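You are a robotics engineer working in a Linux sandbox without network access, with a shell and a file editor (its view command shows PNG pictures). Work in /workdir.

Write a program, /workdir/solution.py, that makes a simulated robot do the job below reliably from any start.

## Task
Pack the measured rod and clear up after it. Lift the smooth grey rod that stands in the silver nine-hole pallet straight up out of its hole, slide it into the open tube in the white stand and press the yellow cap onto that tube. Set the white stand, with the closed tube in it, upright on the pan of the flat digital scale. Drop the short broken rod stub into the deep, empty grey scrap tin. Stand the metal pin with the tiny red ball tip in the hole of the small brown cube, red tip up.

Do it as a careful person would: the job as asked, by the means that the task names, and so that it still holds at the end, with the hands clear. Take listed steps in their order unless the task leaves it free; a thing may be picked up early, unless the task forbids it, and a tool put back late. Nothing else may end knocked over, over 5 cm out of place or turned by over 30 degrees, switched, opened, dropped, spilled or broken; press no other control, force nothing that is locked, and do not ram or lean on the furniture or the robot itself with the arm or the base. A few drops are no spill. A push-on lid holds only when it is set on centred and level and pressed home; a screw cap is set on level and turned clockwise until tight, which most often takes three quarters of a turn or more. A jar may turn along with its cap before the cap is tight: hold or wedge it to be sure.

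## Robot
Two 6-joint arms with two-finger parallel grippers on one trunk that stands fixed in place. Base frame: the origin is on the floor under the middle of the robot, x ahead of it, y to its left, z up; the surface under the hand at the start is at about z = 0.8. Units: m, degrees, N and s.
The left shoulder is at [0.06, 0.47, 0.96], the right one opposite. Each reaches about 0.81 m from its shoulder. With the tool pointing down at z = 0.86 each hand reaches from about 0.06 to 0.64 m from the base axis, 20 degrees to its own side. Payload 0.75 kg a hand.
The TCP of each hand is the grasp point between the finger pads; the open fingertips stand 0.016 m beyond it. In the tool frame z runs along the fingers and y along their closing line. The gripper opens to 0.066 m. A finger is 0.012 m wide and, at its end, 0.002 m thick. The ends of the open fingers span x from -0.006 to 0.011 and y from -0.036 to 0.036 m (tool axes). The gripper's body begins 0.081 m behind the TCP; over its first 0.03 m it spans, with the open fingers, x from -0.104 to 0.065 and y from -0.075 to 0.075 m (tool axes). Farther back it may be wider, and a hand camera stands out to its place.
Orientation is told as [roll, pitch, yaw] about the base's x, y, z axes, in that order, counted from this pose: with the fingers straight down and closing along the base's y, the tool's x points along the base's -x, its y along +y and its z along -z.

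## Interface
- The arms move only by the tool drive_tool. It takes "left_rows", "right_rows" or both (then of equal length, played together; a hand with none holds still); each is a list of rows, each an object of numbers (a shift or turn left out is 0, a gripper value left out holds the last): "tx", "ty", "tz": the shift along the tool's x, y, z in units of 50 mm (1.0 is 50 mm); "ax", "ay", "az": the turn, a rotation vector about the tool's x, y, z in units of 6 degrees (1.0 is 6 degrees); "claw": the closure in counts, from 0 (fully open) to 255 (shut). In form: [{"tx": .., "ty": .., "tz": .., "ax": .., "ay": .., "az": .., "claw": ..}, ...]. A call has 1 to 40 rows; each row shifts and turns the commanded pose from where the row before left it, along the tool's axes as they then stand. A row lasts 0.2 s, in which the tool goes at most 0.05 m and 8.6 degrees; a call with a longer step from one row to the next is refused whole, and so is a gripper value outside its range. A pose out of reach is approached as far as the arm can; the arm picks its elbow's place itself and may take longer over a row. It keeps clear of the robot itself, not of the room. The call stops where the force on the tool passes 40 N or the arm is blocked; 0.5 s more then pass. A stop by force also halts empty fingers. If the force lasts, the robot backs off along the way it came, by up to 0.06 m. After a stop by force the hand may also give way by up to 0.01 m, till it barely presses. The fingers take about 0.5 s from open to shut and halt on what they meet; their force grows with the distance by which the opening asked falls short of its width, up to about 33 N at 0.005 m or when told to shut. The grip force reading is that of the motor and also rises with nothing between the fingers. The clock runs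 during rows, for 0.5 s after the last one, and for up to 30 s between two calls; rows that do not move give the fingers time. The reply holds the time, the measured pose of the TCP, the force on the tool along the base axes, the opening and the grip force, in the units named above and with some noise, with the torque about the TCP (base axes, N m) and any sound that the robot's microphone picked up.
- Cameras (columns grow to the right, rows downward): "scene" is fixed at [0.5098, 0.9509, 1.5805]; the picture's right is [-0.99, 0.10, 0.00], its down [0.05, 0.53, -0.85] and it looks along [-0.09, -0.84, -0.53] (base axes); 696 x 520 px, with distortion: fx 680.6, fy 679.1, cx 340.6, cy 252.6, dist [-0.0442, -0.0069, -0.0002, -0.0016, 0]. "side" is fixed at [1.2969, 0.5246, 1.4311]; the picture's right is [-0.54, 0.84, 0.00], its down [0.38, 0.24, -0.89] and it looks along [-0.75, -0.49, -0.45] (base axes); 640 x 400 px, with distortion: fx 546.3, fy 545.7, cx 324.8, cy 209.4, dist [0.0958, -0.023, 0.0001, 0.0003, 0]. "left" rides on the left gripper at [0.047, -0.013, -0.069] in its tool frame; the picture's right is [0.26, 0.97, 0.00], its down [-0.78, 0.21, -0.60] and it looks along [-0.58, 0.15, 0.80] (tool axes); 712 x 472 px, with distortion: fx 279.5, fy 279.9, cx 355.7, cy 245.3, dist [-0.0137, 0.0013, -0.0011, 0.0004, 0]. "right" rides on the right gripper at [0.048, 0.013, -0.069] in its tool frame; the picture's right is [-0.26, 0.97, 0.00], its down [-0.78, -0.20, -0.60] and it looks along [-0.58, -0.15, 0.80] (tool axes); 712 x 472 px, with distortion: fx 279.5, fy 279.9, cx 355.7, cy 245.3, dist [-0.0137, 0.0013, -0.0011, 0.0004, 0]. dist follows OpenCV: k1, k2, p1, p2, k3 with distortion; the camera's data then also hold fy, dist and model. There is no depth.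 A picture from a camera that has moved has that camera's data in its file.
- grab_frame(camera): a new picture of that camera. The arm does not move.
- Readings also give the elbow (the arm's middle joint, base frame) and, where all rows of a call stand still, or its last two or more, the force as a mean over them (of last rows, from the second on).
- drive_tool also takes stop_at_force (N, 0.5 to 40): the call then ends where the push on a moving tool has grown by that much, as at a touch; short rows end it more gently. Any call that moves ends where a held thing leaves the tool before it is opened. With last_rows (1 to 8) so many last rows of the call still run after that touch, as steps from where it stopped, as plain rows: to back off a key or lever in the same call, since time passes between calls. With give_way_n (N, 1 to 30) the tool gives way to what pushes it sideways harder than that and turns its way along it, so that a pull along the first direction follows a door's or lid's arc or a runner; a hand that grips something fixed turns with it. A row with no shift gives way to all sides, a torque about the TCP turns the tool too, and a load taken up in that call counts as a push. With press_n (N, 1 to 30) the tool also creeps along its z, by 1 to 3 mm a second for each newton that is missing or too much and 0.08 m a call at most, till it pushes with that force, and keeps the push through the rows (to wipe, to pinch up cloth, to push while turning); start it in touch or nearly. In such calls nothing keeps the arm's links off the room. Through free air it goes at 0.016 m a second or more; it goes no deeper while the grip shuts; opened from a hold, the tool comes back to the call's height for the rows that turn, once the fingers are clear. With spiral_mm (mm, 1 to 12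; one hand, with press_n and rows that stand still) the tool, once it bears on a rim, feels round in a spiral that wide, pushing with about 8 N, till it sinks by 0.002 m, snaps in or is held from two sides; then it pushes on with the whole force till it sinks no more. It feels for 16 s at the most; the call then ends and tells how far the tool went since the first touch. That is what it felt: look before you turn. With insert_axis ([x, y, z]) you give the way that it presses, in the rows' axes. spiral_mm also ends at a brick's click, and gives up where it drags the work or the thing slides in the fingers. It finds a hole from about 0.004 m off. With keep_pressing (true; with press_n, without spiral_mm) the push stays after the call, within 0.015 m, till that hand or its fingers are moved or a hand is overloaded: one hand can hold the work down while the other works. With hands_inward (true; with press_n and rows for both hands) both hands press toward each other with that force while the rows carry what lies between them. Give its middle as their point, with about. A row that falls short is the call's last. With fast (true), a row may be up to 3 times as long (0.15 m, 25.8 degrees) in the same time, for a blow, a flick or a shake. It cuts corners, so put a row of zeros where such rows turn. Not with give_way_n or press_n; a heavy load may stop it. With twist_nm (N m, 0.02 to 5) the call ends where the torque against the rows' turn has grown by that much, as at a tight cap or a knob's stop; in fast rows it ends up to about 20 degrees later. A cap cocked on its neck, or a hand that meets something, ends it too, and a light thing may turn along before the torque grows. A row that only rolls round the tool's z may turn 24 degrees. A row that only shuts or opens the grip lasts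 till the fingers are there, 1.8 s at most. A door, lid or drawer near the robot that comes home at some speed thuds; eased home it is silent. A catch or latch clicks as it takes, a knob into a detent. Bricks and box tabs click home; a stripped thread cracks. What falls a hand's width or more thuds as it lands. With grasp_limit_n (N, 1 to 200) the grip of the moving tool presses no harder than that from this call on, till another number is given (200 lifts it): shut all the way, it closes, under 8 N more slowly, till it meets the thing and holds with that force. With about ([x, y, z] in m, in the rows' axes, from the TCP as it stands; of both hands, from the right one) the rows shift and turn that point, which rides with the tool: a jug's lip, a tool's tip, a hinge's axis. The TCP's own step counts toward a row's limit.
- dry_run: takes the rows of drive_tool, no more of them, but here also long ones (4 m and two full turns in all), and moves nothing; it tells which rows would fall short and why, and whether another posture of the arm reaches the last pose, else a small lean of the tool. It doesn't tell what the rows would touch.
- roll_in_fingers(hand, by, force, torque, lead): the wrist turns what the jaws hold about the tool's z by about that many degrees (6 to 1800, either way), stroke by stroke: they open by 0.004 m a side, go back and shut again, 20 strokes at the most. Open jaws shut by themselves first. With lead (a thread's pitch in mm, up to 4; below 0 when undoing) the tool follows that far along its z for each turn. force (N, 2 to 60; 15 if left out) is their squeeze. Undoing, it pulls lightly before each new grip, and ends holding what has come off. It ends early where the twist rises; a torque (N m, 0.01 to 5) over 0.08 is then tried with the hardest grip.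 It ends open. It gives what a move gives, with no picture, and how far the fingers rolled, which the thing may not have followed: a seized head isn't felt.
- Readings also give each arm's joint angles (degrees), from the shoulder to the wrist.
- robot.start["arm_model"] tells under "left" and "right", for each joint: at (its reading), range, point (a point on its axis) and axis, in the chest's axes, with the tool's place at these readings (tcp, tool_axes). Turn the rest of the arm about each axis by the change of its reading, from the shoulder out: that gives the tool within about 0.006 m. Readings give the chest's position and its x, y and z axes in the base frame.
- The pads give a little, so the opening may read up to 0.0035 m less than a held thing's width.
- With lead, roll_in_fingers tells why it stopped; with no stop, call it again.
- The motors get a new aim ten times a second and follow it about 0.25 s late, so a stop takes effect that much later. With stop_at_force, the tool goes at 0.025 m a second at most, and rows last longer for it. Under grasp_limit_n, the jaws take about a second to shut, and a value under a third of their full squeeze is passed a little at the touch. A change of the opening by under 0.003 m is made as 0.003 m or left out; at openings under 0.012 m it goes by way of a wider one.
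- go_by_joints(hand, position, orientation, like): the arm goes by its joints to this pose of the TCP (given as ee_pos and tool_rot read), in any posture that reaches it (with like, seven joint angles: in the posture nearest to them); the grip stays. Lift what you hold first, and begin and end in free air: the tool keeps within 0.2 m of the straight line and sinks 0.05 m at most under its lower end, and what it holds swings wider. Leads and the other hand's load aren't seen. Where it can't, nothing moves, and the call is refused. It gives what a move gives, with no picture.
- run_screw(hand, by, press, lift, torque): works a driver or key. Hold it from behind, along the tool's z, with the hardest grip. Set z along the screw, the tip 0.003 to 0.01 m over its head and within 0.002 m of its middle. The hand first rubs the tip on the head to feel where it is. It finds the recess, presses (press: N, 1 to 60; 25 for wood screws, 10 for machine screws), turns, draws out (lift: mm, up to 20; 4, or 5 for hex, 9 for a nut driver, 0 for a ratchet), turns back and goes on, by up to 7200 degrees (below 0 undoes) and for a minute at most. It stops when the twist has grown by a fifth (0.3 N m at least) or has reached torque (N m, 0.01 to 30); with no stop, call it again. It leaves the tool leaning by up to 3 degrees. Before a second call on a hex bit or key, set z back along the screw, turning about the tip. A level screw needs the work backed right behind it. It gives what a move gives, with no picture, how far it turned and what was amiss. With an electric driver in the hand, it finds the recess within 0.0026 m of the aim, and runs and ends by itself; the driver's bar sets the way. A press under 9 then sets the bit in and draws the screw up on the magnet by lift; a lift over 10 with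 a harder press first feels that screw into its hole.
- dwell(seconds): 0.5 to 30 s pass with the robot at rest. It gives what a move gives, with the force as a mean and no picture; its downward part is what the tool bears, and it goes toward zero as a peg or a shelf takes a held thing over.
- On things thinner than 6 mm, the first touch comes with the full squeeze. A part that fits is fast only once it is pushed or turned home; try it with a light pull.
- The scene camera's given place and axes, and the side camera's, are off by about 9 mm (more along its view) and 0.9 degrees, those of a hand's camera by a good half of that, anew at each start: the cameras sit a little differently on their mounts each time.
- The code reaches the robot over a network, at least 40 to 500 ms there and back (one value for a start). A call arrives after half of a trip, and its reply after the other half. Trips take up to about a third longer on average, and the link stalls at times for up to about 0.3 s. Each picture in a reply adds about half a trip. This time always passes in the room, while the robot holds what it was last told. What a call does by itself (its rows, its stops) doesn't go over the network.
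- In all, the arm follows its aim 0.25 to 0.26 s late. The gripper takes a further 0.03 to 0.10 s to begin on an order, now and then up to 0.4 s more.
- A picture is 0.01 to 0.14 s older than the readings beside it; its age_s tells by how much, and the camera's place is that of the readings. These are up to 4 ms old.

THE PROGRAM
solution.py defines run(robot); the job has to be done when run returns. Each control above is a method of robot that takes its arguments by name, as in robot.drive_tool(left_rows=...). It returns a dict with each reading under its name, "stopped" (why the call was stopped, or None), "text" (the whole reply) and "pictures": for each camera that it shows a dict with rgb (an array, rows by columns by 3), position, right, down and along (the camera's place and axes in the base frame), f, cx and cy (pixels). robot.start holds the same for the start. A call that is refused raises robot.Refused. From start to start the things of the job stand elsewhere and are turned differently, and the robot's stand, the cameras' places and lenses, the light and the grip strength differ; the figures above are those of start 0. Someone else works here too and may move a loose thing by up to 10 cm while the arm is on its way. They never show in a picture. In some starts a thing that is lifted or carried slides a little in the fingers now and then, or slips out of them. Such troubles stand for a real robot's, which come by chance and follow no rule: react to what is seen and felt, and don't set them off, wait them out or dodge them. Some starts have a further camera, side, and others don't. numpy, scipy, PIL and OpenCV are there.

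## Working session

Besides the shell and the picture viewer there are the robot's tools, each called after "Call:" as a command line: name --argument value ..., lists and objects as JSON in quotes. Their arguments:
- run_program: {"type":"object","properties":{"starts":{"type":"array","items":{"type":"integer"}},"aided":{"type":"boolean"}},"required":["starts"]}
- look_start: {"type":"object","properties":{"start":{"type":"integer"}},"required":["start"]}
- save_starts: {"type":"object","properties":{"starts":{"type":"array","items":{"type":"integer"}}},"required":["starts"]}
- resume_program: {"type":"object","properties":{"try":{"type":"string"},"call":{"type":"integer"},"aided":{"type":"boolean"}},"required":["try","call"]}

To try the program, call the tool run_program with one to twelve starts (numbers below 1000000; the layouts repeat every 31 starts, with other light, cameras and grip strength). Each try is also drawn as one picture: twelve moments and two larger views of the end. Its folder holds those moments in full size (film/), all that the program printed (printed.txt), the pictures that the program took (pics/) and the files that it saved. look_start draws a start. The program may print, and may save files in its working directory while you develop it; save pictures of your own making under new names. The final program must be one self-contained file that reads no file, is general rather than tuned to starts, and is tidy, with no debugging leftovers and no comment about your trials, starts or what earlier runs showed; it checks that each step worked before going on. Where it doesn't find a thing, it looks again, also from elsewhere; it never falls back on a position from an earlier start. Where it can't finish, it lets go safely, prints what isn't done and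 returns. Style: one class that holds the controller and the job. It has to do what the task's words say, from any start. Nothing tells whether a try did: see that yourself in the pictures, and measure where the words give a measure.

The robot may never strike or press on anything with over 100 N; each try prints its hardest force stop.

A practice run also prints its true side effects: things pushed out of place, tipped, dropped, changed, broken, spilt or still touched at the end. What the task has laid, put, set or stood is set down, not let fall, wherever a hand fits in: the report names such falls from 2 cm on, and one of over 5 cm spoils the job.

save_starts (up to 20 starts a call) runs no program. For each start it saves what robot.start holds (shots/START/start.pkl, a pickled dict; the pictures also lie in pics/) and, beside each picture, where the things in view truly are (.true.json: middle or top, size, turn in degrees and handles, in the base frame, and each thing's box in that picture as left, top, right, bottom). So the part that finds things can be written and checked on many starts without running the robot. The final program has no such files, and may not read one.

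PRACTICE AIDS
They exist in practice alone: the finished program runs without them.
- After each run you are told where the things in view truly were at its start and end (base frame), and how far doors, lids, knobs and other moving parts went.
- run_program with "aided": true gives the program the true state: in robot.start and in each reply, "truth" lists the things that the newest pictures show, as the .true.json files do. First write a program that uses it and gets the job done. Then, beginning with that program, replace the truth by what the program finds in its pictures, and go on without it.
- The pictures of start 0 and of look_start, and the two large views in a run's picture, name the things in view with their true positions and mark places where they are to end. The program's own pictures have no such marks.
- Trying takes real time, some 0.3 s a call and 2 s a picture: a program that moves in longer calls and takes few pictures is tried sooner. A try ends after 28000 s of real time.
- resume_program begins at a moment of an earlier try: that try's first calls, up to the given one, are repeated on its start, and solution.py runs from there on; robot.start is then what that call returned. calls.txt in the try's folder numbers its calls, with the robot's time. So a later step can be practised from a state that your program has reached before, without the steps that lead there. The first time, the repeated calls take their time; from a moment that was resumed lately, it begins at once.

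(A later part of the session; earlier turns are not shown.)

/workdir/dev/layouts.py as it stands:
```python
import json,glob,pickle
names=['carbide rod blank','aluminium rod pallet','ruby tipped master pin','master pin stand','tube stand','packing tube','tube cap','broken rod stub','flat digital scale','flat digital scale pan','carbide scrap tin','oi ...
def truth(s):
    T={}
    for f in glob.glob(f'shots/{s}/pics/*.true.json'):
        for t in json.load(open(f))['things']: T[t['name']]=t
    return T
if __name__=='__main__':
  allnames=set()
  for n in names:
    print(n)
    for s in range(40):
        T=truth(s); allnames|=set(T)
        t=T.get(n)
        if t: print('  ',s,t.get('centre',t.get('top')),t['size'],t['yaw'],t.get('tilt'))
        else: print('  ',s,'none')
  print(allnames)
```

```bash
cd /workdir; python3 -c "
import pickle,numpy as np,cv2
ims=[]
for s in range(40):
    S=pickle.load(open(f'shots/{s}/start.pkl','rb'))
    P=S['pictures']
    print(s,S['left_ee_pos'],S['right_ee_pos'],S['chest position'],[ (c,P[c]['rgb'].shape[:2],P[c]['f']) for c in P],P['scene']['position'])
    ims.append(cv2.resize(P['scene']['rgb'],(696,520))[:,:,::-1])
for k in range(2):
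    cv2.imwrite(f'dev/m{k}.png',np.vstack([np.hstack(ims[k*6+3*r:k*6+3*r+3]) for r in range(2)]))
"
```

```text
0 [0.281, 0.0706, 1.0605] [0.3107, -0.17, 1.0622] [0.0001, -0.0002, 0.96] [('scene', (520, 696), 680.6), ('right', (472, 712), 279.5), ('left', (472, 712), 279.5), ('side', (400, 640), 546.3)] [0.5098 0.9509 1.5805]
1 [0.2898, 0.0141, 1.0598] [0.3038, -0.3243, 1.0835] [0.0001, 0.0001, 0.9599] [('scene', (520, 696), 680.6), ('right', (472, 712), 279.5), ('left', (472, 712), 279.5), ('side', (400, 640), 546.3)] [0.989  0.5234 1.6741]
2 [0.2893, 0.0261, 1.0604] [0.3284, -0.3561, 1.0922] [0.0001, -0.0001, 0.9599] [('scene', (520, 696), 555.3), ('right', (472, 712), 279.5), ('left', (472, 712), 279.5), ('side', (400, 640), 546.3)] [0.7327 0.3067 1.5714]
3 [0.2799, 0.0752, 1.0608] [0.3117, -0.1688, 1.1087] [-0.0, 0.0, 0.96] [('scene', (520, 696), 591.8), ('right', (472, 712), 279.5), ('left', (472, 712), 279.5), ('side', (400, 640), 546.3)] [0.7194 0.4797 1.5008]
4 [0.2906, 0.0076, 1.0596] [0.28, -0.2175, 1.1487] [0.0, 0.0002, 0.9601] [('scene', (520, 696), 585.1), ('right', (472, 712), 279.5), ('left', (472, 712), 279.5), ('side', (400, 640), 546.3)] [0.6178 0.4856 1.4467]
5 [0.2901, -0.0007, 1.0584] [0.3558, -0.2782, 1.062] [0.0001, 0.0, 0.9601] [('scene', (520, 696), 617.2), ('right', (472, 712), 279.5), ('left', (472, 712), 279.5), ('side', (400, 640), 546.3)] [0.6288 0.5148 1.3944]
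6 [0.3966, 0.4695, 1.1101] [0.378, -0.4352, 1.1139] [0.0001, -0.0001, 0.9599] [('scene', (520, 696), 680.6), ('right', (472, 712), 279.5), ('left', (472, 712), 279.5), ('side', (400, 640), 546.3)] [0.3233 0.662  1.6391]
7 [0.2853, 0.0536, 1.0603] [0.3388, -0.2463, 1.0849] [0.0001, -0.0001, 0.9601] [('scene', (520, 696), 586.2), ('right', (472, 712), 279.5), ('left', (472, 712), 279.5), ('side', (400, 640), 463.3)] [0.2204 0.5616 1.5039]
8 [0.289, 0.023, 1.0596] [0.2928, -0.2991, 1.151] [-0.0002, -0.0001, 0.96] [('scene', (520, 696), 539.7), ('right', (472, 712), 279.5), ('left', (472, 712), 279.5), ('side', (400, 640), 522.7)] [0.5283 0.3504 1.6295]
9 [0.2754, 0.0924, 1.0604] [0.3222, -0.1472, 1.0611] [0.0, -0.0001, 0.9599] [('scene', (520, 696), 588.3), ('right', (472, 712), 279.5), ('left', (472, 712), 279.5), ('side', (400, 640), 463.3)] [0.4778 0.5307 1.5823]
10 [0.2899, 0.0015, 1.0594] [0.3482, -0.3616, 1.103] [-0.0001, 0.0002, 0.96] [('scene', (520, 696), 680.6), ('right', (472, 712), 279.5), ('left', (472, 712), 279.5), ('side', (400, 640), 478.7)] [1.002  0.5414 1.7124]
11 [0.2809, 0.0736, 1.099] [0.3015, -0.1862, 1.106] [0.0001, -0.0001, 0.9601] [('scene', (520, 696), 582.0), ('right', (472, 712), 279.5), ('left', (472, 712), 279.5), ('side', (400, 640), 527.5)] [0.6789 0.381  1.6126]
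12 [0.2902, 0.0131, 1.0596] [0.4289, -0.3552, 1.0611] [0.0001, 0.0001, 0.9599] [('scene', (520, 696), 613.3), ('right', (472, 712), 279.5), ('left', (472, 712), 279.5), ('side', (400, 640), 546.3)] [0.5166 0.5316 1.4318]
13 [0.3955, 0.4697, 1.0365] [0.2745, -0.3594, 1.1874] [0.0001, 0.0, 0.96] [('scene', (520, 696), 553.7), ('right', (472, 712), 279.5), ('left', (472, 712), 279.5), ('side', (400, 640), 546.3)] [ 1.0693 -0.1946  1.5796]
14 [0.2902, 0.0105, 1.0593] [0.3069, -0.285, 1.1672] [0.0001, 0.0, 0.9599] [('scene', (520, 696), 680.6), ('right', (472, 712), 279.5), ('left', (472, 712), 279.5), ('side', (400, 640), 463.6)] [0.6486 0.6575 1.7796]
15 [0.2891, 0.0264, 1.0595] [0.4107, -0.3237, 1.062] [0.0, 0.0001, 0.9599] [('scene', (520, 696), 608.7), ('right', (472, 712), 279.5), ('left', (472, 712), 279.5), ('side', (400, 640), 468.0)] [0.6268 0.4745 1.4965]
16 [0.3961, 0.4692, 1.0365] [0.3415, -0.3784, 1.1563] [0.0, -0.0, 0.9601] [('scene', (520, 696), 536.9), ('right', (472, 712), 279.5), ('left', (472, 712), 279.5), ('side', (400, 640), 546.3)] [1.1037 0.3319 1.4548]
17 [0.2906, 0.0003, 1.0594] [0.2768, -0.3144, 1.168] [-0.0, -0.0001, 0.96] [('scene', (520, 696), 680.6), ('right', (472, 712), 279.5), ('left', (472, 712), 279.5), ('side', (400, 640), 546.3)] [1.0792 0.3741 1.7122]
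18 [0.2827, 0.0665, 1.0602] [0.3377, -0.2467, 1.0619] [-0.0001, 0.0001, 0.96] [('scene', (520, 696), 680.6), ('right', (472, 712), 279.5), ('left', (472, 712), 279.5), ('side', (400, 640), 546.3)] [0.5418 0.654  1.8582]
19 [0.3957, 0.4704, 1.0365] [0.2416, -0.3419, 1.1919] [-0.0001, -0.0001, 0.9599] [('scene', (520, 696), 577.5), ('right', (472, 712), 279.5), ('left', (472, 712), 279.5), ('side', (400, 640), 546.3)] [ 0.908  -0.3255  1.6189]
20 [0.2848, 0.0541, 1.06] [0.4218, -0.4213, 1.1031] [0.0001, 0.0001, 0.9601] [('scene', (520, 696), 601.0), ('right', (472, 712), 279.5), ('left', (472, 712), 279.5), ('side', (400, 640), 546.3)] [0.5214 0.4811 1.5037]
21 [0.2904, 0.0089, 1.0599] [0.2991, -0.2929, 1.1517] [0.0002, 0.0001, 0.96] [('scene', (520, 696), 547.6), ('right', (472, 712), 279.5), ('left', (472, 712), 279.5), ('side', (400, 640), 541.0)] [0.8442 0.2014 1.5394]
22 [0.2811, 0.0716, 1.0603] [0.3499, -0.2301, 1.0615] [0.0001, 0.0001, 0.9598] [('scene', (520, 696), 607.3), ('right', (472, 712), 279.5), ('left', (472, 712), 279.5), ('side', (400, 640), 546.3)] [0.7363 0.4565 1.4495]
23 [0.29, -0.0015, 1.0608] [0.332, -0.2546, 1.0626] [-0.0002, 0.0001, 0.96] [('scene', (520, 696), 600.5), ('right', (472, 712), 279.5), ('left', (472, 712), 279.5), ('side', (400, 640), 546.3)] [0.8683 0.3641 1.44  ]
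24 [0.2868, 0.0459, 1.0601] [0.2979, -0.1928, 1.1316] [-0.0, -0.0001, 0.96] [('scene', (520, 696), 680.6), ('right', (472, 712), 279.5), ('left', (472, 712), 279.5), ('side', (400, 640), 546.3)] [1.1361 0.5732 1.6175]
25 [0.2723, 0.0998, 1.0607] [0.309, -0.173, 1.0622] [-0.0001, -0.0, 0.96] [('scene', (520, 696), 566.4), ('right', (472, 712), 279.5), ('left', (472, 712), 279.5), ('side', (400, 640), 546.3)] [0.7504 0.4296 1.5292]
26 [0.2859, 0.052, 1.0596] [0.3039, -0.2879, 1.0927] [0.0002, -0.0002, 0.9599] [('scene', (520, 696), 680.6), ('right', (472, 712), 279.5), ('left', (472, 712), 279.5), ('side', (400, 640), 510.7)] [0.8285 0.5577 1.8433]
27 [0.3968, 0.4693, 1.1184] [0.3571, -0.4662, 1.1227] [0.0001, -0.0, 0.9599] [('scene', (520, 696), 680.6), ('right', (472, 712), 279.5), ('left', (472, 712), 279.5), ('side', (400, 640), 477.2)] [0.368  0.6166 1.6942]
28 [0.3967, 0.4701, 1.0865] [0.3342, -0.4109, 1.0911] [0.0, 0.0, 0.9601] [('scene', (520, 696), 680.6), ('right', (472, 712), 279.5), ('left', (472, 712), 279.5), ('side', (400, 640), 546.3)] [0.9352 0.8372 1.7986]
29 [0.2855, 0.0534, 1.0603] [0.4046, -0.3816, 1.0999] [0.0001, 0.0001, 0.9598] [('scene', (520, 696), 582.2), ('right', (472, 712), 279.5), ('left', (472, 712), 279.5), ('side', (400, 640), 491.3)] [ 0.9237 -0.1094  1.5701]
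30 [0.282, 0.07, 1.06] [0.343, -0.2397, 1.062] [-0.0001, -0.0, 0.96] [('scene', (520, 696), 625.4), ('right', (472, 712), 279.5), ('left', (472, 712), 279.5), ('side', (400, 640), 546.3)] [0.5639 0.4879 1.5357]
31 [0.2752, 0.0902, 1.0608] [0.4226, -0.3176, 1.0617] [0.0001, -0.0, 0.9601] [('scene', (520, 696), 680.6), ('right', (472, 712), 279.5), ('left', (472, 712), 279.5), ('side', (400, 640), 473.3)] [ 0.872  -0.4948  1.4803]
32 [0.3969, 0.4702, 1.1411] [0.3037, -0.2884, 1.1437] [0.0002, -0.0, 0.9601] [('scene', (520, 696), 680.6), ('right', (472, 712), 279.5), ('left', (472, 712), 279.5), ('side', (400, 640), 546.3)] [0.7713 0.6494 1.5369]
33 [0.2907, 0.0007, 1.06] [0.3047, -0.287, 1.1695] [-0.0001, -0.0, 0.9599] [('scene', (520, 696), 562.4), ('right', (472, 712), 279.5), ('left', (472, 712), 279.5), ('side', (400, 640), 546.3)] [0.563  0.5634 1.3811]
34 [0.2696, 0.1054, 1.0977] [0.3227, -0.1466, 1.0611] [0.0002, 0.0001, 0.9599] [('scene', (520, 696), 680.6), ('right', (472, 712), 279.5), ('left', (472, 712), 279.5), ('side', (400, 640), 468.3)] [0.376  0.8775 1.7279]
35 [0.2904, 0.0139, 1.0597] [0.3207, -0.269, 1.1364] [-0.0, 0.0001, 0.96] [('scene', (520, 696), 589.3), ('right', (472, 712), 279.5), ('left', (472, 712), 279.5), ('side', (400, 640), 546.3)] [0.3239 0.5087 1.4764]
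36 [0.288, 0.0347, 1.0593] [0.3184, -0.3209, 1.0962] [0.0002, 0.0001, 0.9602] [('scene', (520, 696), 653.7), ('right', (472, 712), 279.5), ('left', (472, 712), 279.5), ('side', (400, 640), 546.3)] [0.4959 0.5174 1.443 ]
37 [0.3957, 0.4693, 1.0363] [0.2912, -0.3009, 1.152] [0.0, 0.0001, 0.9601] [('scene', (520, 696), 680.6), ('right', (472, 712), 279.5), ('left', (472, 712), 279.5), ('side', (400, 640), 546.3)] [0.9999 0.8677 1.7149]
38 [0.2856, 0.0526, 1.0603] [0.2586, -0.132, 1.1135] [0.0001, 0.0, 0.96] [('scene', (520, 696), 592.5), ('right', (472, 712), 279.5), ('left', (472, 712), 279.5), ('side', (400, 640), 528.4)] [ 0.894  -0.0743  1.6367]
39 [0.2889, 0.0256, 1.0596] [0.4111, -0.3506, 1.0623] [0.0002, 0.0001, 0.9601] [('scene', (520, 696), 550.5), ('right', (472, 712), 279.5), ('left', (472, 712), 279.5), ('side', (400, 640), 546.3)] [0.6097 0.3836 1.5813]
```

View /workdir/dev/m0.png

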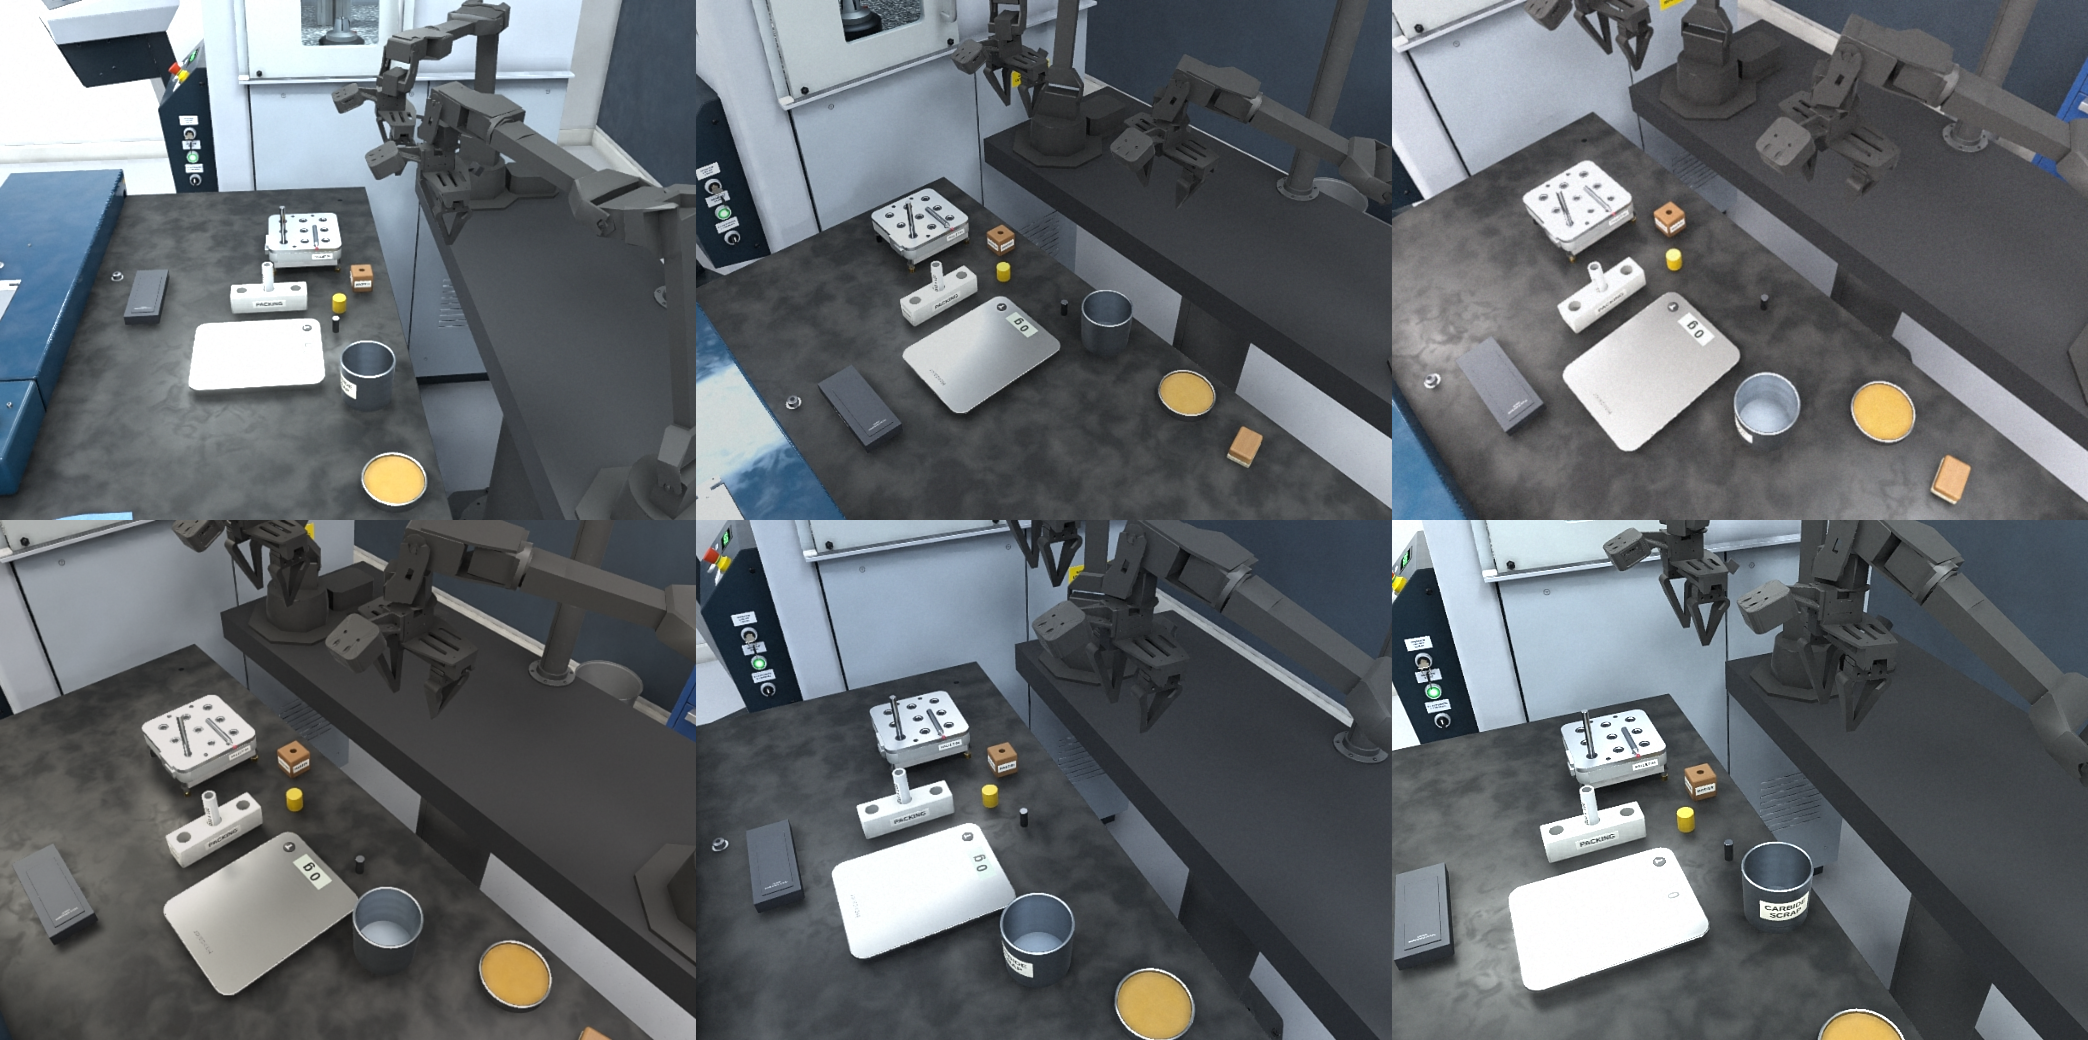

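```bash
cd /workdir; cat > dev/l2.py <<'E'
from layouts import *
import numpy as np
for s in range(40):
    T=truth(s)
    t=np.array(T['packing tube']['centre'])
    def r(n):
        if n not in T: return '      none     '
        c=np.array(T[n].get('centre',T[n].get('top')))-t
        return '(%6.3f,%6.3f)'%(c[0],c[1])
    print(s,t[:2],T['tube stand']['yaw'] if 'tube stand' in T else None,*[r(n) for n in ['carbide rod blank','ruby tipped master pin','master pin stand','tube cap','flat digital scale pan','broken rod stub','carbide scrap tin']])
al={}
for s in range(40):
    T=truth(s); t=np.array(T['packing tube']['centre'])
    for n in T:
        if n not in names and n not in al: al[n]=(np.round(np.array(T[n].get('centre',T[n].get('top')))-t*[1,1,0],3),T[n].get('size'))
for n in al: print(n,al[n])
E
python3 dev/l2.py
```

```text
0 [ 0.55  -0.094] -180.0 (-0.031,-0.126) (-0.095,-0.130) (-0.180,-0.050) (-0.130, 0.020) ( 0.038, 0.150) (-0.118, 0.085) (-0.154, 0.248)
1 [ 0.55  -0.246] -180.0 (-0.031,-0.126) (-0.095,-0.130) (-0.180,-0.050) (-0.130, 0.020) ( 0.038, 0.150) (-0.151, 0.166) (-0.164, 0.255)
2 [ 0.531 -0.2  ] -180.0 (-0.031,-0.126) (-0.095,-0.130) (-0.180,-0.050) (-0.130, 0.020) ( 0.038, 0.150) (-0.178, 0.187) (-0.041, 0.324)
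3 [ 0.5  -0.08] -180.0 (-0.031,-0.126) (-0.095,-0.130) (-0.180,-0.050) (-0.130, 0.020) ( 0.038, 0.150) (-0.127, 0.182) (-0.074, 0.294)
4 [ 0.53 -0.2 ] 180.0 (-0.030,-0.126) (-0.094,-0.131) (-0.180,-0.050) (-0.130, 0.020) ( 0.038, 0.150) (-0.158, 0.090) (-0.079, 0.312)
5 [ 0.55  -0.188] 180.0 (-0.031,-0.126) (-0.095,-0.131) (-0.180,-0.050) (-0.130, 0.020) ( 0.038, 0.150) (-0.161, 0.108) (-0.179, 0.217)
6 [ 0.55  -0.272] 180.0 (-0.031,-0.127) (-0.095,-0.132) (-0.180,-0.050) (-0.130, 0.020) ( 0.038, 0.150) (-0.116, 0.187) (-0.083, 0.299)
7 [ 0.6   -0.091] -180.0 (-0.031,-0.126) (-0.095,-0.130) (-0.180,-0.050) (-0.130, 0.020) ( 0.038, 0.150) (-0.091, 0.032) (-0.173, 0.306)
8 [ 0.55  -0.188] 180.0 (-0.031,-0.127) (-0.095,-0.132) (-0.180,-0.050) (-0.130, 0.020) ( 0.038, 0.150) (-0.132, 0.173) (-0.050, 0.323)
9 [ 0.55  -0.081] 180.0 (-0.031,-0.127) (-0.095,-0.132) (-0.180,-0.050) (-0.130, 0.020) ( 0.038, 0.150) (-0.167, 0.221) (-0.171, 0.301)
10 [ 0.55  -0.183] -180.0 (-0.031,-0.126) (-0.095,-0.130) (-0.180,-0.050) (-0.130, 0.020) ( 0.038, 0.150) (-0.145, 0.137) (-0.158, 0.282)
11 [ 0.55  -0.101] 180.0 (-0.031,-0.126) (-0.095,-0.131) (-0.180,-0.050) (-0.130, 0.020) ( 0.038, 0.150) (-0.090, 0.038) (-0.089, 0.323)
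12 [ 0.542 -0.2  ] -180.0 (-0.030,-0.126) (-0.094,-0.130) (-0.180,-0.050) (-0.130, 0.020) ( 0.038, 0.150) (-0.191, 0.197) (-0.107, 0.301)
13 [ 0.55  -0.258] -180.0 (-0.031,-0.127) (-0.095,-0.131)       none            none      ( 0.038, 0.150) (-0.159, 0.159) (-0.167, 0.234)
14 [ 0.55 -0.21] 180.0 (-0.031,-0.126) (-0.095,-0.131) (-0.180,-0.050) (-0.130, 0.020) ( 0.038, 0.150) (-0.122, 0.189) (-0.159, 0.291)
15 [ 0.5   -0.151] 180.0 (-0.031,-0.126) (-0.095,-0.131) (-0.180,-0.050) (-0.130, 0.020) ( 0.038, 0.150) (-0.141, 0.216) (-0.163, 0.300)
16 [ 0.55  -0.216] -180.0 (-0.031,-0.126) (-0.095,-0.130)       none            none      ( 0.038, 0.150) (-0.150, 0.196) (-0.154, 0.306)
17 [ 0.5 -0.2] 180.0 (-0.031,-0.127) (-0.095,-0.132) (-0.180,-0.050) (-0.130, 0.020) ( 0.038, 0.150) (-0.117, 0.131) (-0.160, 0.281)
18 [ 0.55  -0.157] -180.0 (-0.031,-0.126) (-0.095,-0.130) (-0.180,-0.050) (-0.130, 0.020) ( 0.038, 0.150) (-0.151, 0.132) (-0.157, 0.286)
19 [ 0.5   -0.246] -180.0 (-0.031,-0.126) (-0.095,-0.130)       none            none      ( 0.038, 0.150) (-0.156, 0.148) (-0.165, 0.268)
20 [ 0.55  -0.172] 180.0 (-0.031,-0.126) (-0.095,-0.131) (-0.180,-0.050) (-0.130, 0.020) ( 0.038, 0.150) (-0.128, 0.130) (-0.165, 0.261)
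21 [ 0.55  -0.237] -180.0 (-0.031,-0.126) (-0.095,-0.130) (-0.180,-0.050) (-0.130, 0.020) ( 0.038, 0.150) (-0.161, 0.234) (-0.073, 0.318)
22 [ 0.5   -0.134] -180.0 (-0.031,-0.126) (-0.095,-0.130) (-0.180,-0.050) (-0.130, 0.020) ( 0.038, 0.150) (-0.128, 0.127) (-0.162, 0.257)
23 [ 0.6   -0.218] -180.0 (-0.031,-0.127) (-0.095,-0.131) (-0.180,-0.050) (-0.130, 0.020) ( 0.038, 0.150) (-0.119, 0.127) (-0.130, 0.311)
24 [ 0.55  -0.103] 180.0 (-0.031,-0.127) (-0.095,-0.132) (-0.180,-0.050) (-0.130, 0.020) ( 0.038, 0.150) (-0.127, 0.146) (-0.164, 0.230)
25 [ 0.5   -0.075] -180.0 (-0.031,-0.126) (-0.095,-0.130) (-0.180,-0.050) (-0.130, 0.020) ( 0.038, 0.150) (-0.152, 0.188) (-0.152, 0.318)
26 [ 0.6   -0.214] 180.0 (-0.031,-0.126) (-0.095,-0.131) (-0.180,-0.050) (-0.130, 0.020) ( 0.038, 0.150) (-0.178, 0.256) (-0.111, 0.316)
27 [ 0.5   -0.311] -180.0 (-0.031,-0.126) (-0.095,-0.130) (-0.180,-0.050) (-0.130, 0.020) ( 0.038, 0.150) (-0.170, 0.140) (-0.107, 0.313)
28 [ 0.55  -0.288] 180.0 (-0.031,-0.127) (-0.095,-0.132) (-0.180,-0.050) (-0.130, 0.020) ( 0.038, 0.150) (-0.127, 0.196) (-0.175, 0.291)
29 [ 0.5   -0.152] -180.0 (-0.031,-0.126) (-0.095,-0.130) (-0.180,-0.050) (-0.130, 0.020) ( 0.038, 0.150) (-0.170, 0.068) (-0.173, 0.225)
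30 [ 0.549 -0.15 ] -180.0 (-0.031,-0.126) (-0.095,-0.130) (-0.180,-0.050) (-0.130, 0.020) ( 0.038, 0.150) (-0.193, 0.169) (-0.211, 0.288)
31 [ 0.55  -0.094] 180.0 (-0.031,-0.126) (-0.095,-0.131) (-0.180,-0.050) (-0.130, 0.020) ( 0.038, 0.150) (-0.118, 0.085) (-0.154, 0.248)
32 [ 0.55  -0.246] -180.0 (-0.031,-0.126) (-0.095,-0.130) (-0.180,-0.050) (-0.130, 0.020) ( 0.038, 0.150) (-0.151, 0.166) (-0.164, 0.255)
33 [ 0.531 -0.2  ] 180.0 (-0.031,-0.126) (-0.095,-0.131) (-0.180,-0.050) (-0.130, 0.020) ( 0.038, 0.150) (-0.178, 0.187) (-0.041, 0.324)
34 [ 0.5  -0.08] -180.0 (-0.031,-0.126) (-0.095,-0.130) (-0.180,-0.050) (-0.130, 0.020) ( 0.038, 0.150) (-0.127, 0.182) (-0.074, 0.294)
35 [ 0.53 -0.2 ] 180.0 (-0.030,-0.126) (-0.094,-0.131) (-0.180,-0.050) (-0.130, 0.020) ( 0.038, 0.150) (-0.158, 0.090) (-0.079, 0.312)
36 [ 0.55  -0.188] -180.0 (-0.031,-0.126) (-0.095,-0.130) (-0.180,-0.050) (-0.130, 0.020) ( 0.038, 0.150) (-0.161, 0.108) (-0.179, 0.217)
37 [ 0.55  -0.272] 180.0 (-0.031,-0.127) (-0.095,-0.132) (-0.180,-0.050) (-0.130, 0.020) ( 0.038, 0.150) (-0.116, 0.187) (-0.083, 0.299)
38 [ 0.6   -0.091] -180.0 (-0.031,-0.126) (-0.095,-0.130) (-0.180,-0.050) (-0.130, 0.020) ( 0.038, 0.150) (-0.091, 0.032) (-0.173, 0.306)
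39 [ 0.55  -0.188] 180.0 (-0.031,-0.127) (-0.095,-0.132) (-0.180,-0.050) (-0.130, 0.020) ( 0.038, 0.150) (-0.132, 0.173) (-0.050, 0.323)
yellow cap packing tube (array([0.   , 0.   , 0.809]), [0.013, 0.013])
master pin stand bore (array([-0.18 , -0.05 ,  0.808]), [0.011, 0.011])
flat digital scale tare button (array([-0.066,  0.095,  0.819]), None)
felt oiling block (array([-0.16 ,  0.55 ,  0.812]), [0.05, 0.034, 0.024])
rubber stamp (array([-0.15 ,  0.822,  0.839]), [0.062, 0.03, 0.078])
machine hatch door (array([-0.16 , -0.374,  1.366]), None)
bench brush (array([0.067, 0.769, 0.822]), [0.2, 0.03, 0.045])
steel setting block (array([0.19 , 0.018, 0.811]), [0.062, 0.15, 0.022])
ink pad lid (array([-0.135,  0.935,  0.803]), None)
ink pad (array([-0.135,  1.007,  0.807]), [0.11, 0.073, 0.014])
marker pen (array([0.1  , 0.898, 0.809]), [0.135, 0.02, 0.018])
chuck jaw (array([-0.2  , -0.496,  1.145]), None)
```

```bash
cd /workdir; python3 -c "
import pickle,numpy as np,cv2
ims=[]
for s in [12,15,20,22]:
    S=pickle.load(open(f'shots/{s}/start.pkl','rb'))
    ims.append(S['pictures']['right']['rgb'][:,:,::-1])
cv2.imwrite('dev/m0.png',np.vstack([np.hstack(ims[2*r:2*r+2]) for r in range(2)]))
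for s in range(0,40,5):
    S=pickle.load(open(f'shots/{s}/start.pkl','rb'))
    p=S['pictures']['right']; print(p['f'],p['fy'],p['cx'],p['cy'],p['dist'])
"; which gcc g++ cc; pip list 2>/dev/null | head -40
```

```text
279.5 279.9 355.7 245.3 [-0.0137  0.0013 -0.0011  0.0004  0.    ]
279.5 279.9 355.7 245.3 [-0.0137  0.0013 -0.0011  0.0004  0.    ]
279.5 279.9 355.7 245.3 [-0.0137  0.0013 -0.0011  0.0004  0.    ]
279.5 279.9 355.7 245.3 [-0.0137  0.0013 -0.0011  0.0004  0.    ]
279.5 279.9 355.7 245.3 [-0.0137  0.0013 -0.0011  0.0004  0.    ]
279.5 279.9 355.7 245.3 [-0.0137  0.0013 -0.0011  0.0004  0.    ]
279.5 279.9 355.7 245.3 [-0.0137  0.0013 -0.0011  0.0004  0.    ]
279.5 279.9 355.7 245.3 [-0.0137  0.0013 -0.0011  0.0004  0.    ]which: no gcc in (/usr/local/sbin:/usr/local/bin:/usr/sbin:/usr/bin:/sbin:/bin)
which: no g++ in (/usr/local/sbin:/usr/local/bin:/usr/sbin:/usr/bin:/sbin:/bin)
which: no cc in (/usr/local/sbin:/usr/local/bin:/usr/sbin:/usr/bin:/sbin:/bin)
```

View /workdir/dev/m0.png

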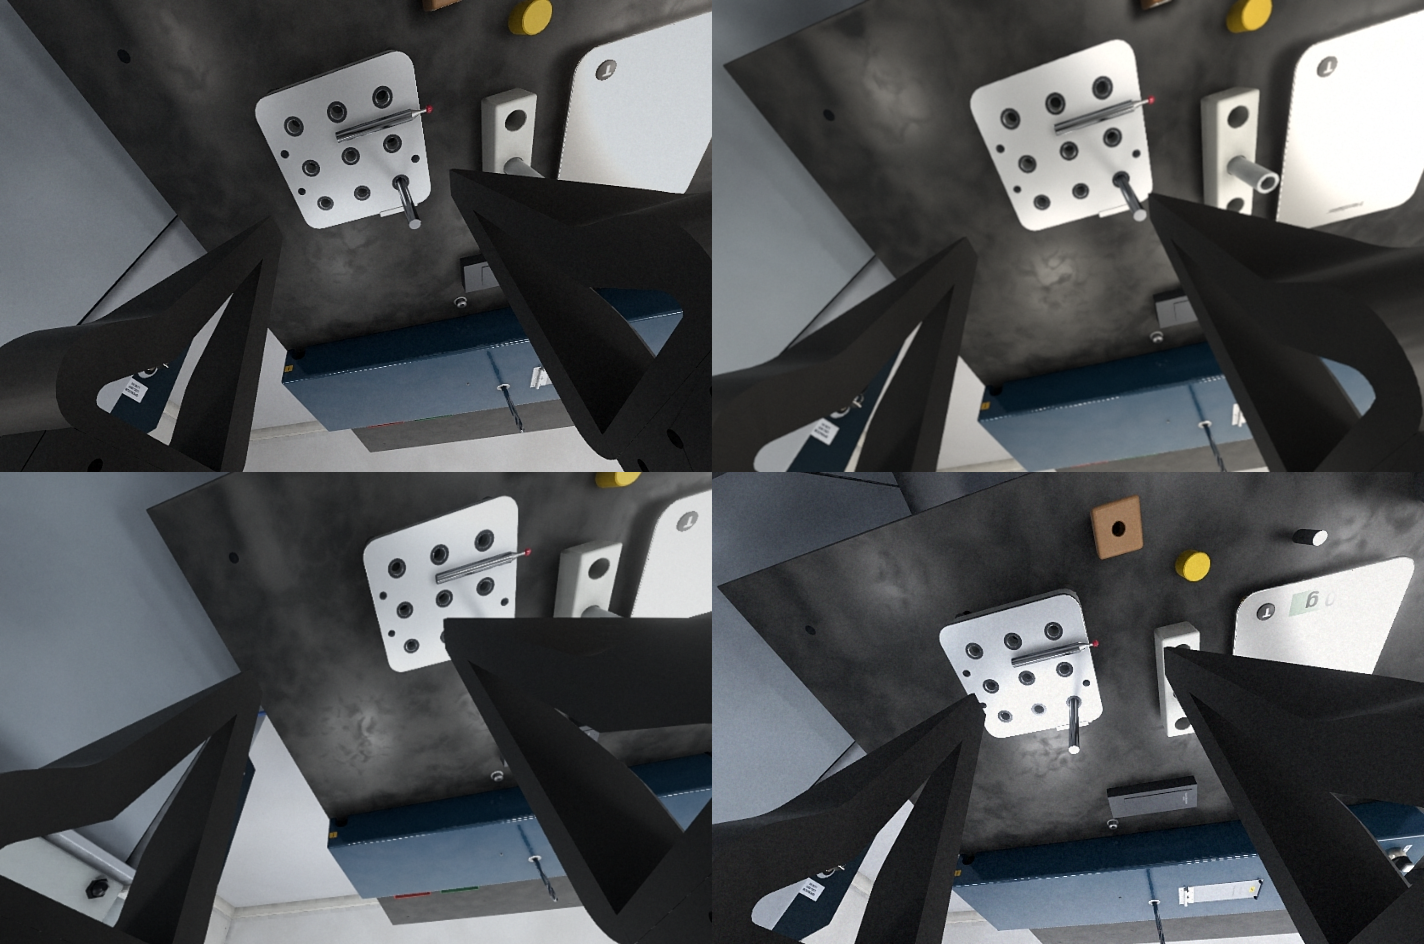

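```bash
cd /workdir; cat > solution.py <<'E'
import time, pickle, os, sys, numpy as np
def run(robot):
    print(os.getcwd(), sys.version, os.cpu_count(), [a for a in dir(robot) if not a.startswith('_')])
    print(robot.start.get('truth'))
    def show(tag,r,t0):
        print(tag,'%.2fs'%(time.time()-t0),r.get('t'),r.get('right_ee_pos'),r.get('right_tool_rot'),r.get('right_joint angles'),r.get('right_force'),r.get('right_finger_gap'),r.get('right_grip_force'),r['stopped'],list(r.get('pictures',{})))
    def d(tag,rows,**k):
        t0=time.time(); r=robot.drive_tool(right_rows=rows,**k); show(tag,r,t0); return r
    r=d('still',[{}]); print(r['text']); print([k for k in r])
    for i in range(3): d('still',[{}])
    for i in range(8): d('x1mm',[{'tx':-0.02}])
    for i in range(8): d('-x1mm',[{'tx':0.02}])
    for i in range(8): d('y1mm',[{'ty':0.02}])
    for i in range(8): d('-y1mm',[{'ty':-0.02}])
    for i in range(8): d('z1mm',[{'tz':0.02}])
    for i in range(8): d('-z1mm',[{'tz':-0.02}])
    d('x100',[{'tx':-0.5}]*4)
    d('still',[{}])
    d('-x100',[{'tx':0.5}]*4)
    d('still',[{}]*3)
    for c in (64,128,192,255,0): d('claw%d'%c,[{'claw':c}])
    t0=time.time(); r=robot.grab_frame(camera='right'); show('grab',r,t0); print(r['text'],[k for k in r]); print({k:v for k,v in r['pictures']['right'].items() if k!='rgb'})
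    t0=time.time(); r=robot.dry_run(right_rows=[{'tx':-10}]); print(time.time()-t0,r)
    t0=time.time(); r=robot.dwell(seconds=0.5); show('dwell',r,t0)
    t0=time.time(); r=robot.go_by_joints(hand='right',position=[0.45,-0.25,1.02],orientation=[0,-20,0]); show('gbj',r,t0);print(r['text'])
    for i in range(3): d('still',[{}])
    try:
        print(open('/workdir/dev/l2.py').read()[:20])
    except Exception as e: print(e)
E
```

```text
(no output)
```

Call:
run_program --starts '[0]' --aided true

```text
start 0: the program ran to its end; ended at 72 s after 68 calls; force stops 0; side effects: none; picture: runs/003_start0/film.png
truly, at the start (base frame, m): carbide rod blank middle [0.519, -0.22, 0.894], turned -180.0 degrees; yellow cap packing tube top [0.55, -0.094, 0.809], turned -180.0 degrees; packing tube middle [0.55, -0.094, 0.85], turned -180.0 degrees; tube stand middle [0.55, -0.094, 0.82], turned -180.0 degrees; flat digital scale pan top [0.588, 0.056, 0.818], turned -90.0 degrees; broken rod stub middle [0.432, -0.009, 0.815], turned -173.0 degrees; carbide scrap tin middle [0.396, 0.154, 0.838], turned 104.0 degrees; ruby tipped master pin middle [0.455, -0.224, 0.869], turned -180.0 degrees; master pin stand bore top [0.37, -0.144, 0.808], turned -180.0 degrees; master pin stand middle [0.37, -0.144, 0.82], turned -180.0 degrees; tube cap middle [0.42, -0.074, 0.814], turned -180.0 degrees; aluminium rod pallet middle [0.482, -0.262, 0.833], turned -180.0 degrees; flat digital scale tare button middle [0.484, 0.001, 0.819], slid to -0.0 (shut 0.0, open 0.002); oil felt tin middle [0.38, 0.336, 0.808], turned -180.0 degrees; flat digital scale middle [0.57, 0.056, 0.809], turned -90.0 degrees
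truly, at the end (base frame, m): carbide rod blank middle [0.519, -0.22, 0.894], turned -180.0 degrees; yellow cap packing tube top [0.55, -0.094, 0.809], turned -180.0 degrees; packing tube middle [0.55, -0.094, 0.85], turned -180.0 degrees; tube stand middle [0.55, -0.094, 0.82], turned -180.0 degrees; flat digital scale pan top [0.588, 0.056, 0.818], turned -90.0 degrees; broken rod stub middle [0.432, -0.009, 0.815], turned -173.0 degrees; carbide scrap tin middle [0.396, 0.154, 0.838], turned 104.0 degrees; ruby tipped master pin middle [0.455, -0.224, 0.869], turned -180.0 degrees; master pin stand bore top [0.37, -0.144, 0.808], turned -180.0 degrees; aluminium rod pallet middle [0.482, -0.262, 0.833], turned -180.0 degrees; master pin stand middle [0.37, -0.144, 0.82], turned -180.0 degrees; tube cap middle [0.42, -0.074, 0.814], turned -180.0 degrees; flat digital scale tare button middle [0.484, 0.001, 0.819], slid to -0.0 (shut 0.0, open 0.002); oil felt tin middle [0.38, 0.336, 0.808], turned -180.0 degrees; flat digital scale middle [0.57, 0.056, 0.809], turned -90.0 degrees; steel setting block middle [0.782, -0.132, 0.811], turned -180.0 degrees
truly, parts that move: flat digital scale tare button slides from 0 (shut) to 2 (open) mm: -0 at the start, -0 to -0 on the way, -0 at the end
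0.01, 0.088], 'yaw': -180.0, 'tilt': 90, 'foot_top_z': [0.864, 0.874]}, {'name': 'master pin stand bore', 'top': [0.37, -0.144, 0.808], 'size': [0.011, 0.011], 'yaw': -180.0}, {'name': 'master pin stand', 'centre': [0.37, -0.144, 0.82], 'size': [0.04, 0.04, 0.04], 'yaw': -180.0, 'tilt': 0, 'foot_top_z': [0.8, 0.84]}, {'name': 'tube cap', 'centre': [0.42, -0.074, 0.814], 'size': [0.026, 0.026, 0.028], 'yaw': -180.0, 'tilt': 0, 'foot_top_z': [0.8, 0.828]}, {'name': 'aluminium rod pallet', 'centre': [0.482, -0.262, 0.833], 'size': [0.15, 0.14, 0.065], 'yaw': -180.0, 'tilt': 0, 'foot_top_z': [0.8, 0.865]}, {'name': 'flat digital scale tare button', 'centre': [0.484, 0.001, 0.819], 'handles': [[0.484, 0.001, 0.821]], 'moves': 'slides', 'axis': [0.0, 0.0, -1.0], 'now': -0.0, 'shut_open': [0.0, 0.002]}, {'name': 'oil felt tin', 'centre': [0.38, 0.336, 0.808], 'size': [0.09, 0.09, 0.016], 'yaw': -180.0, 'tilt': 0, 'foot_top_z': [0.8, 0.816]}, {'name': 'flat digital scale', 'centre': [0.57, 0.056, 0.809], 'size': [0.17, 0.22, 0.018], 'yaw': -90.0, 'tilt': 0, 'foot_top_z': [0.8, 0.818]}], 'pictures': {}}
dwell 1.22s 67.1 [0.3125, -0.1701, 1.0529] [-1.0, 1.0, 0.3] [49.8, 7.3, 0.0, 82.3, 0.1, 91.9, 49.5] [9.5, 10.5, 3.9] 0.0655 0.0 None []
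gbj 1.47s 68.6 [0.4485, -0.2479, 1.0137] [-0.2, -18.6, 0.1] [34.5, 7.3, 0.0, 91.6, -11.6, 66.1, 37.7] [3.6, 3.8, 5.8] 0.0655 0.1 None []
t: 68.6
left_ee_pos: [0.2812, 0.071, 1.0602]
left_tool_rot: [0.8, 0.7, -0.1]
left_force: [-0.5, 0.5, 0.4]
left_ft_torque: [0.01, -0.02, 0.02]
left_finger_gap: 0.066
left_grip_force: 0.0
left_joint angles: [60.9, 20.9, 0.0, 61.3, 0.2, 98.8, 60.8]
left_elbow: [0.1391, 0.3278, 1.2189]
right_ee_pos: [0.4485, -0.2479, 1.0137]
right_tool_rot: [-0.2, -18.6, 0.1]
right_force: [3.6, 3.8, 5.8]
right_ft_torque: [-0.12, 0.41, -0.09]
right_finger_gap: 0.0655
right_grip_force: 0.1
right_joint angles: [34.5, 7.3, 0.0, 91.6, -11.6, 66.1, 37.7]
right_elbow: [0.1399, -0.4149, 1.2503]
chest position: [0.0001, -0.0002, 0.96]
chest axes: [[1.0, 0.0, 0.0], [0.0, 1.0, 0.0], [0.0, 0.0, 1.0]]
still 1.86s 69.6 [0.4495, -0.2491, 1.0128] [-0.5, -18.8, 0.2] [34.4, 7.3, 0.0, 91.9, -11.9, 65.8, 37.6] [5.3, 3.7, 5.8] 0.0655 0.0 None []
still 0.93s 70.6 [0.4494, -0.2492, 1.0126] [-0.5, -18.8, 0.2] [34.4, 7.3, 0.0, 91.9, -11.9, 65.8, 37.6] [5.7, 4.1, 3.8] 0.0655 0.0 None []
still 0.92s 71.6 [0.4494, -0.2493, 1.0124] [-0.5, -18.8, 0.2] [34.4, 7.3, 0.0, 91.9, -11.9, 65.8, 37.6] [3.4, 3.0, 3.6] 0.0655 0.1 None []
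from layouts import
```

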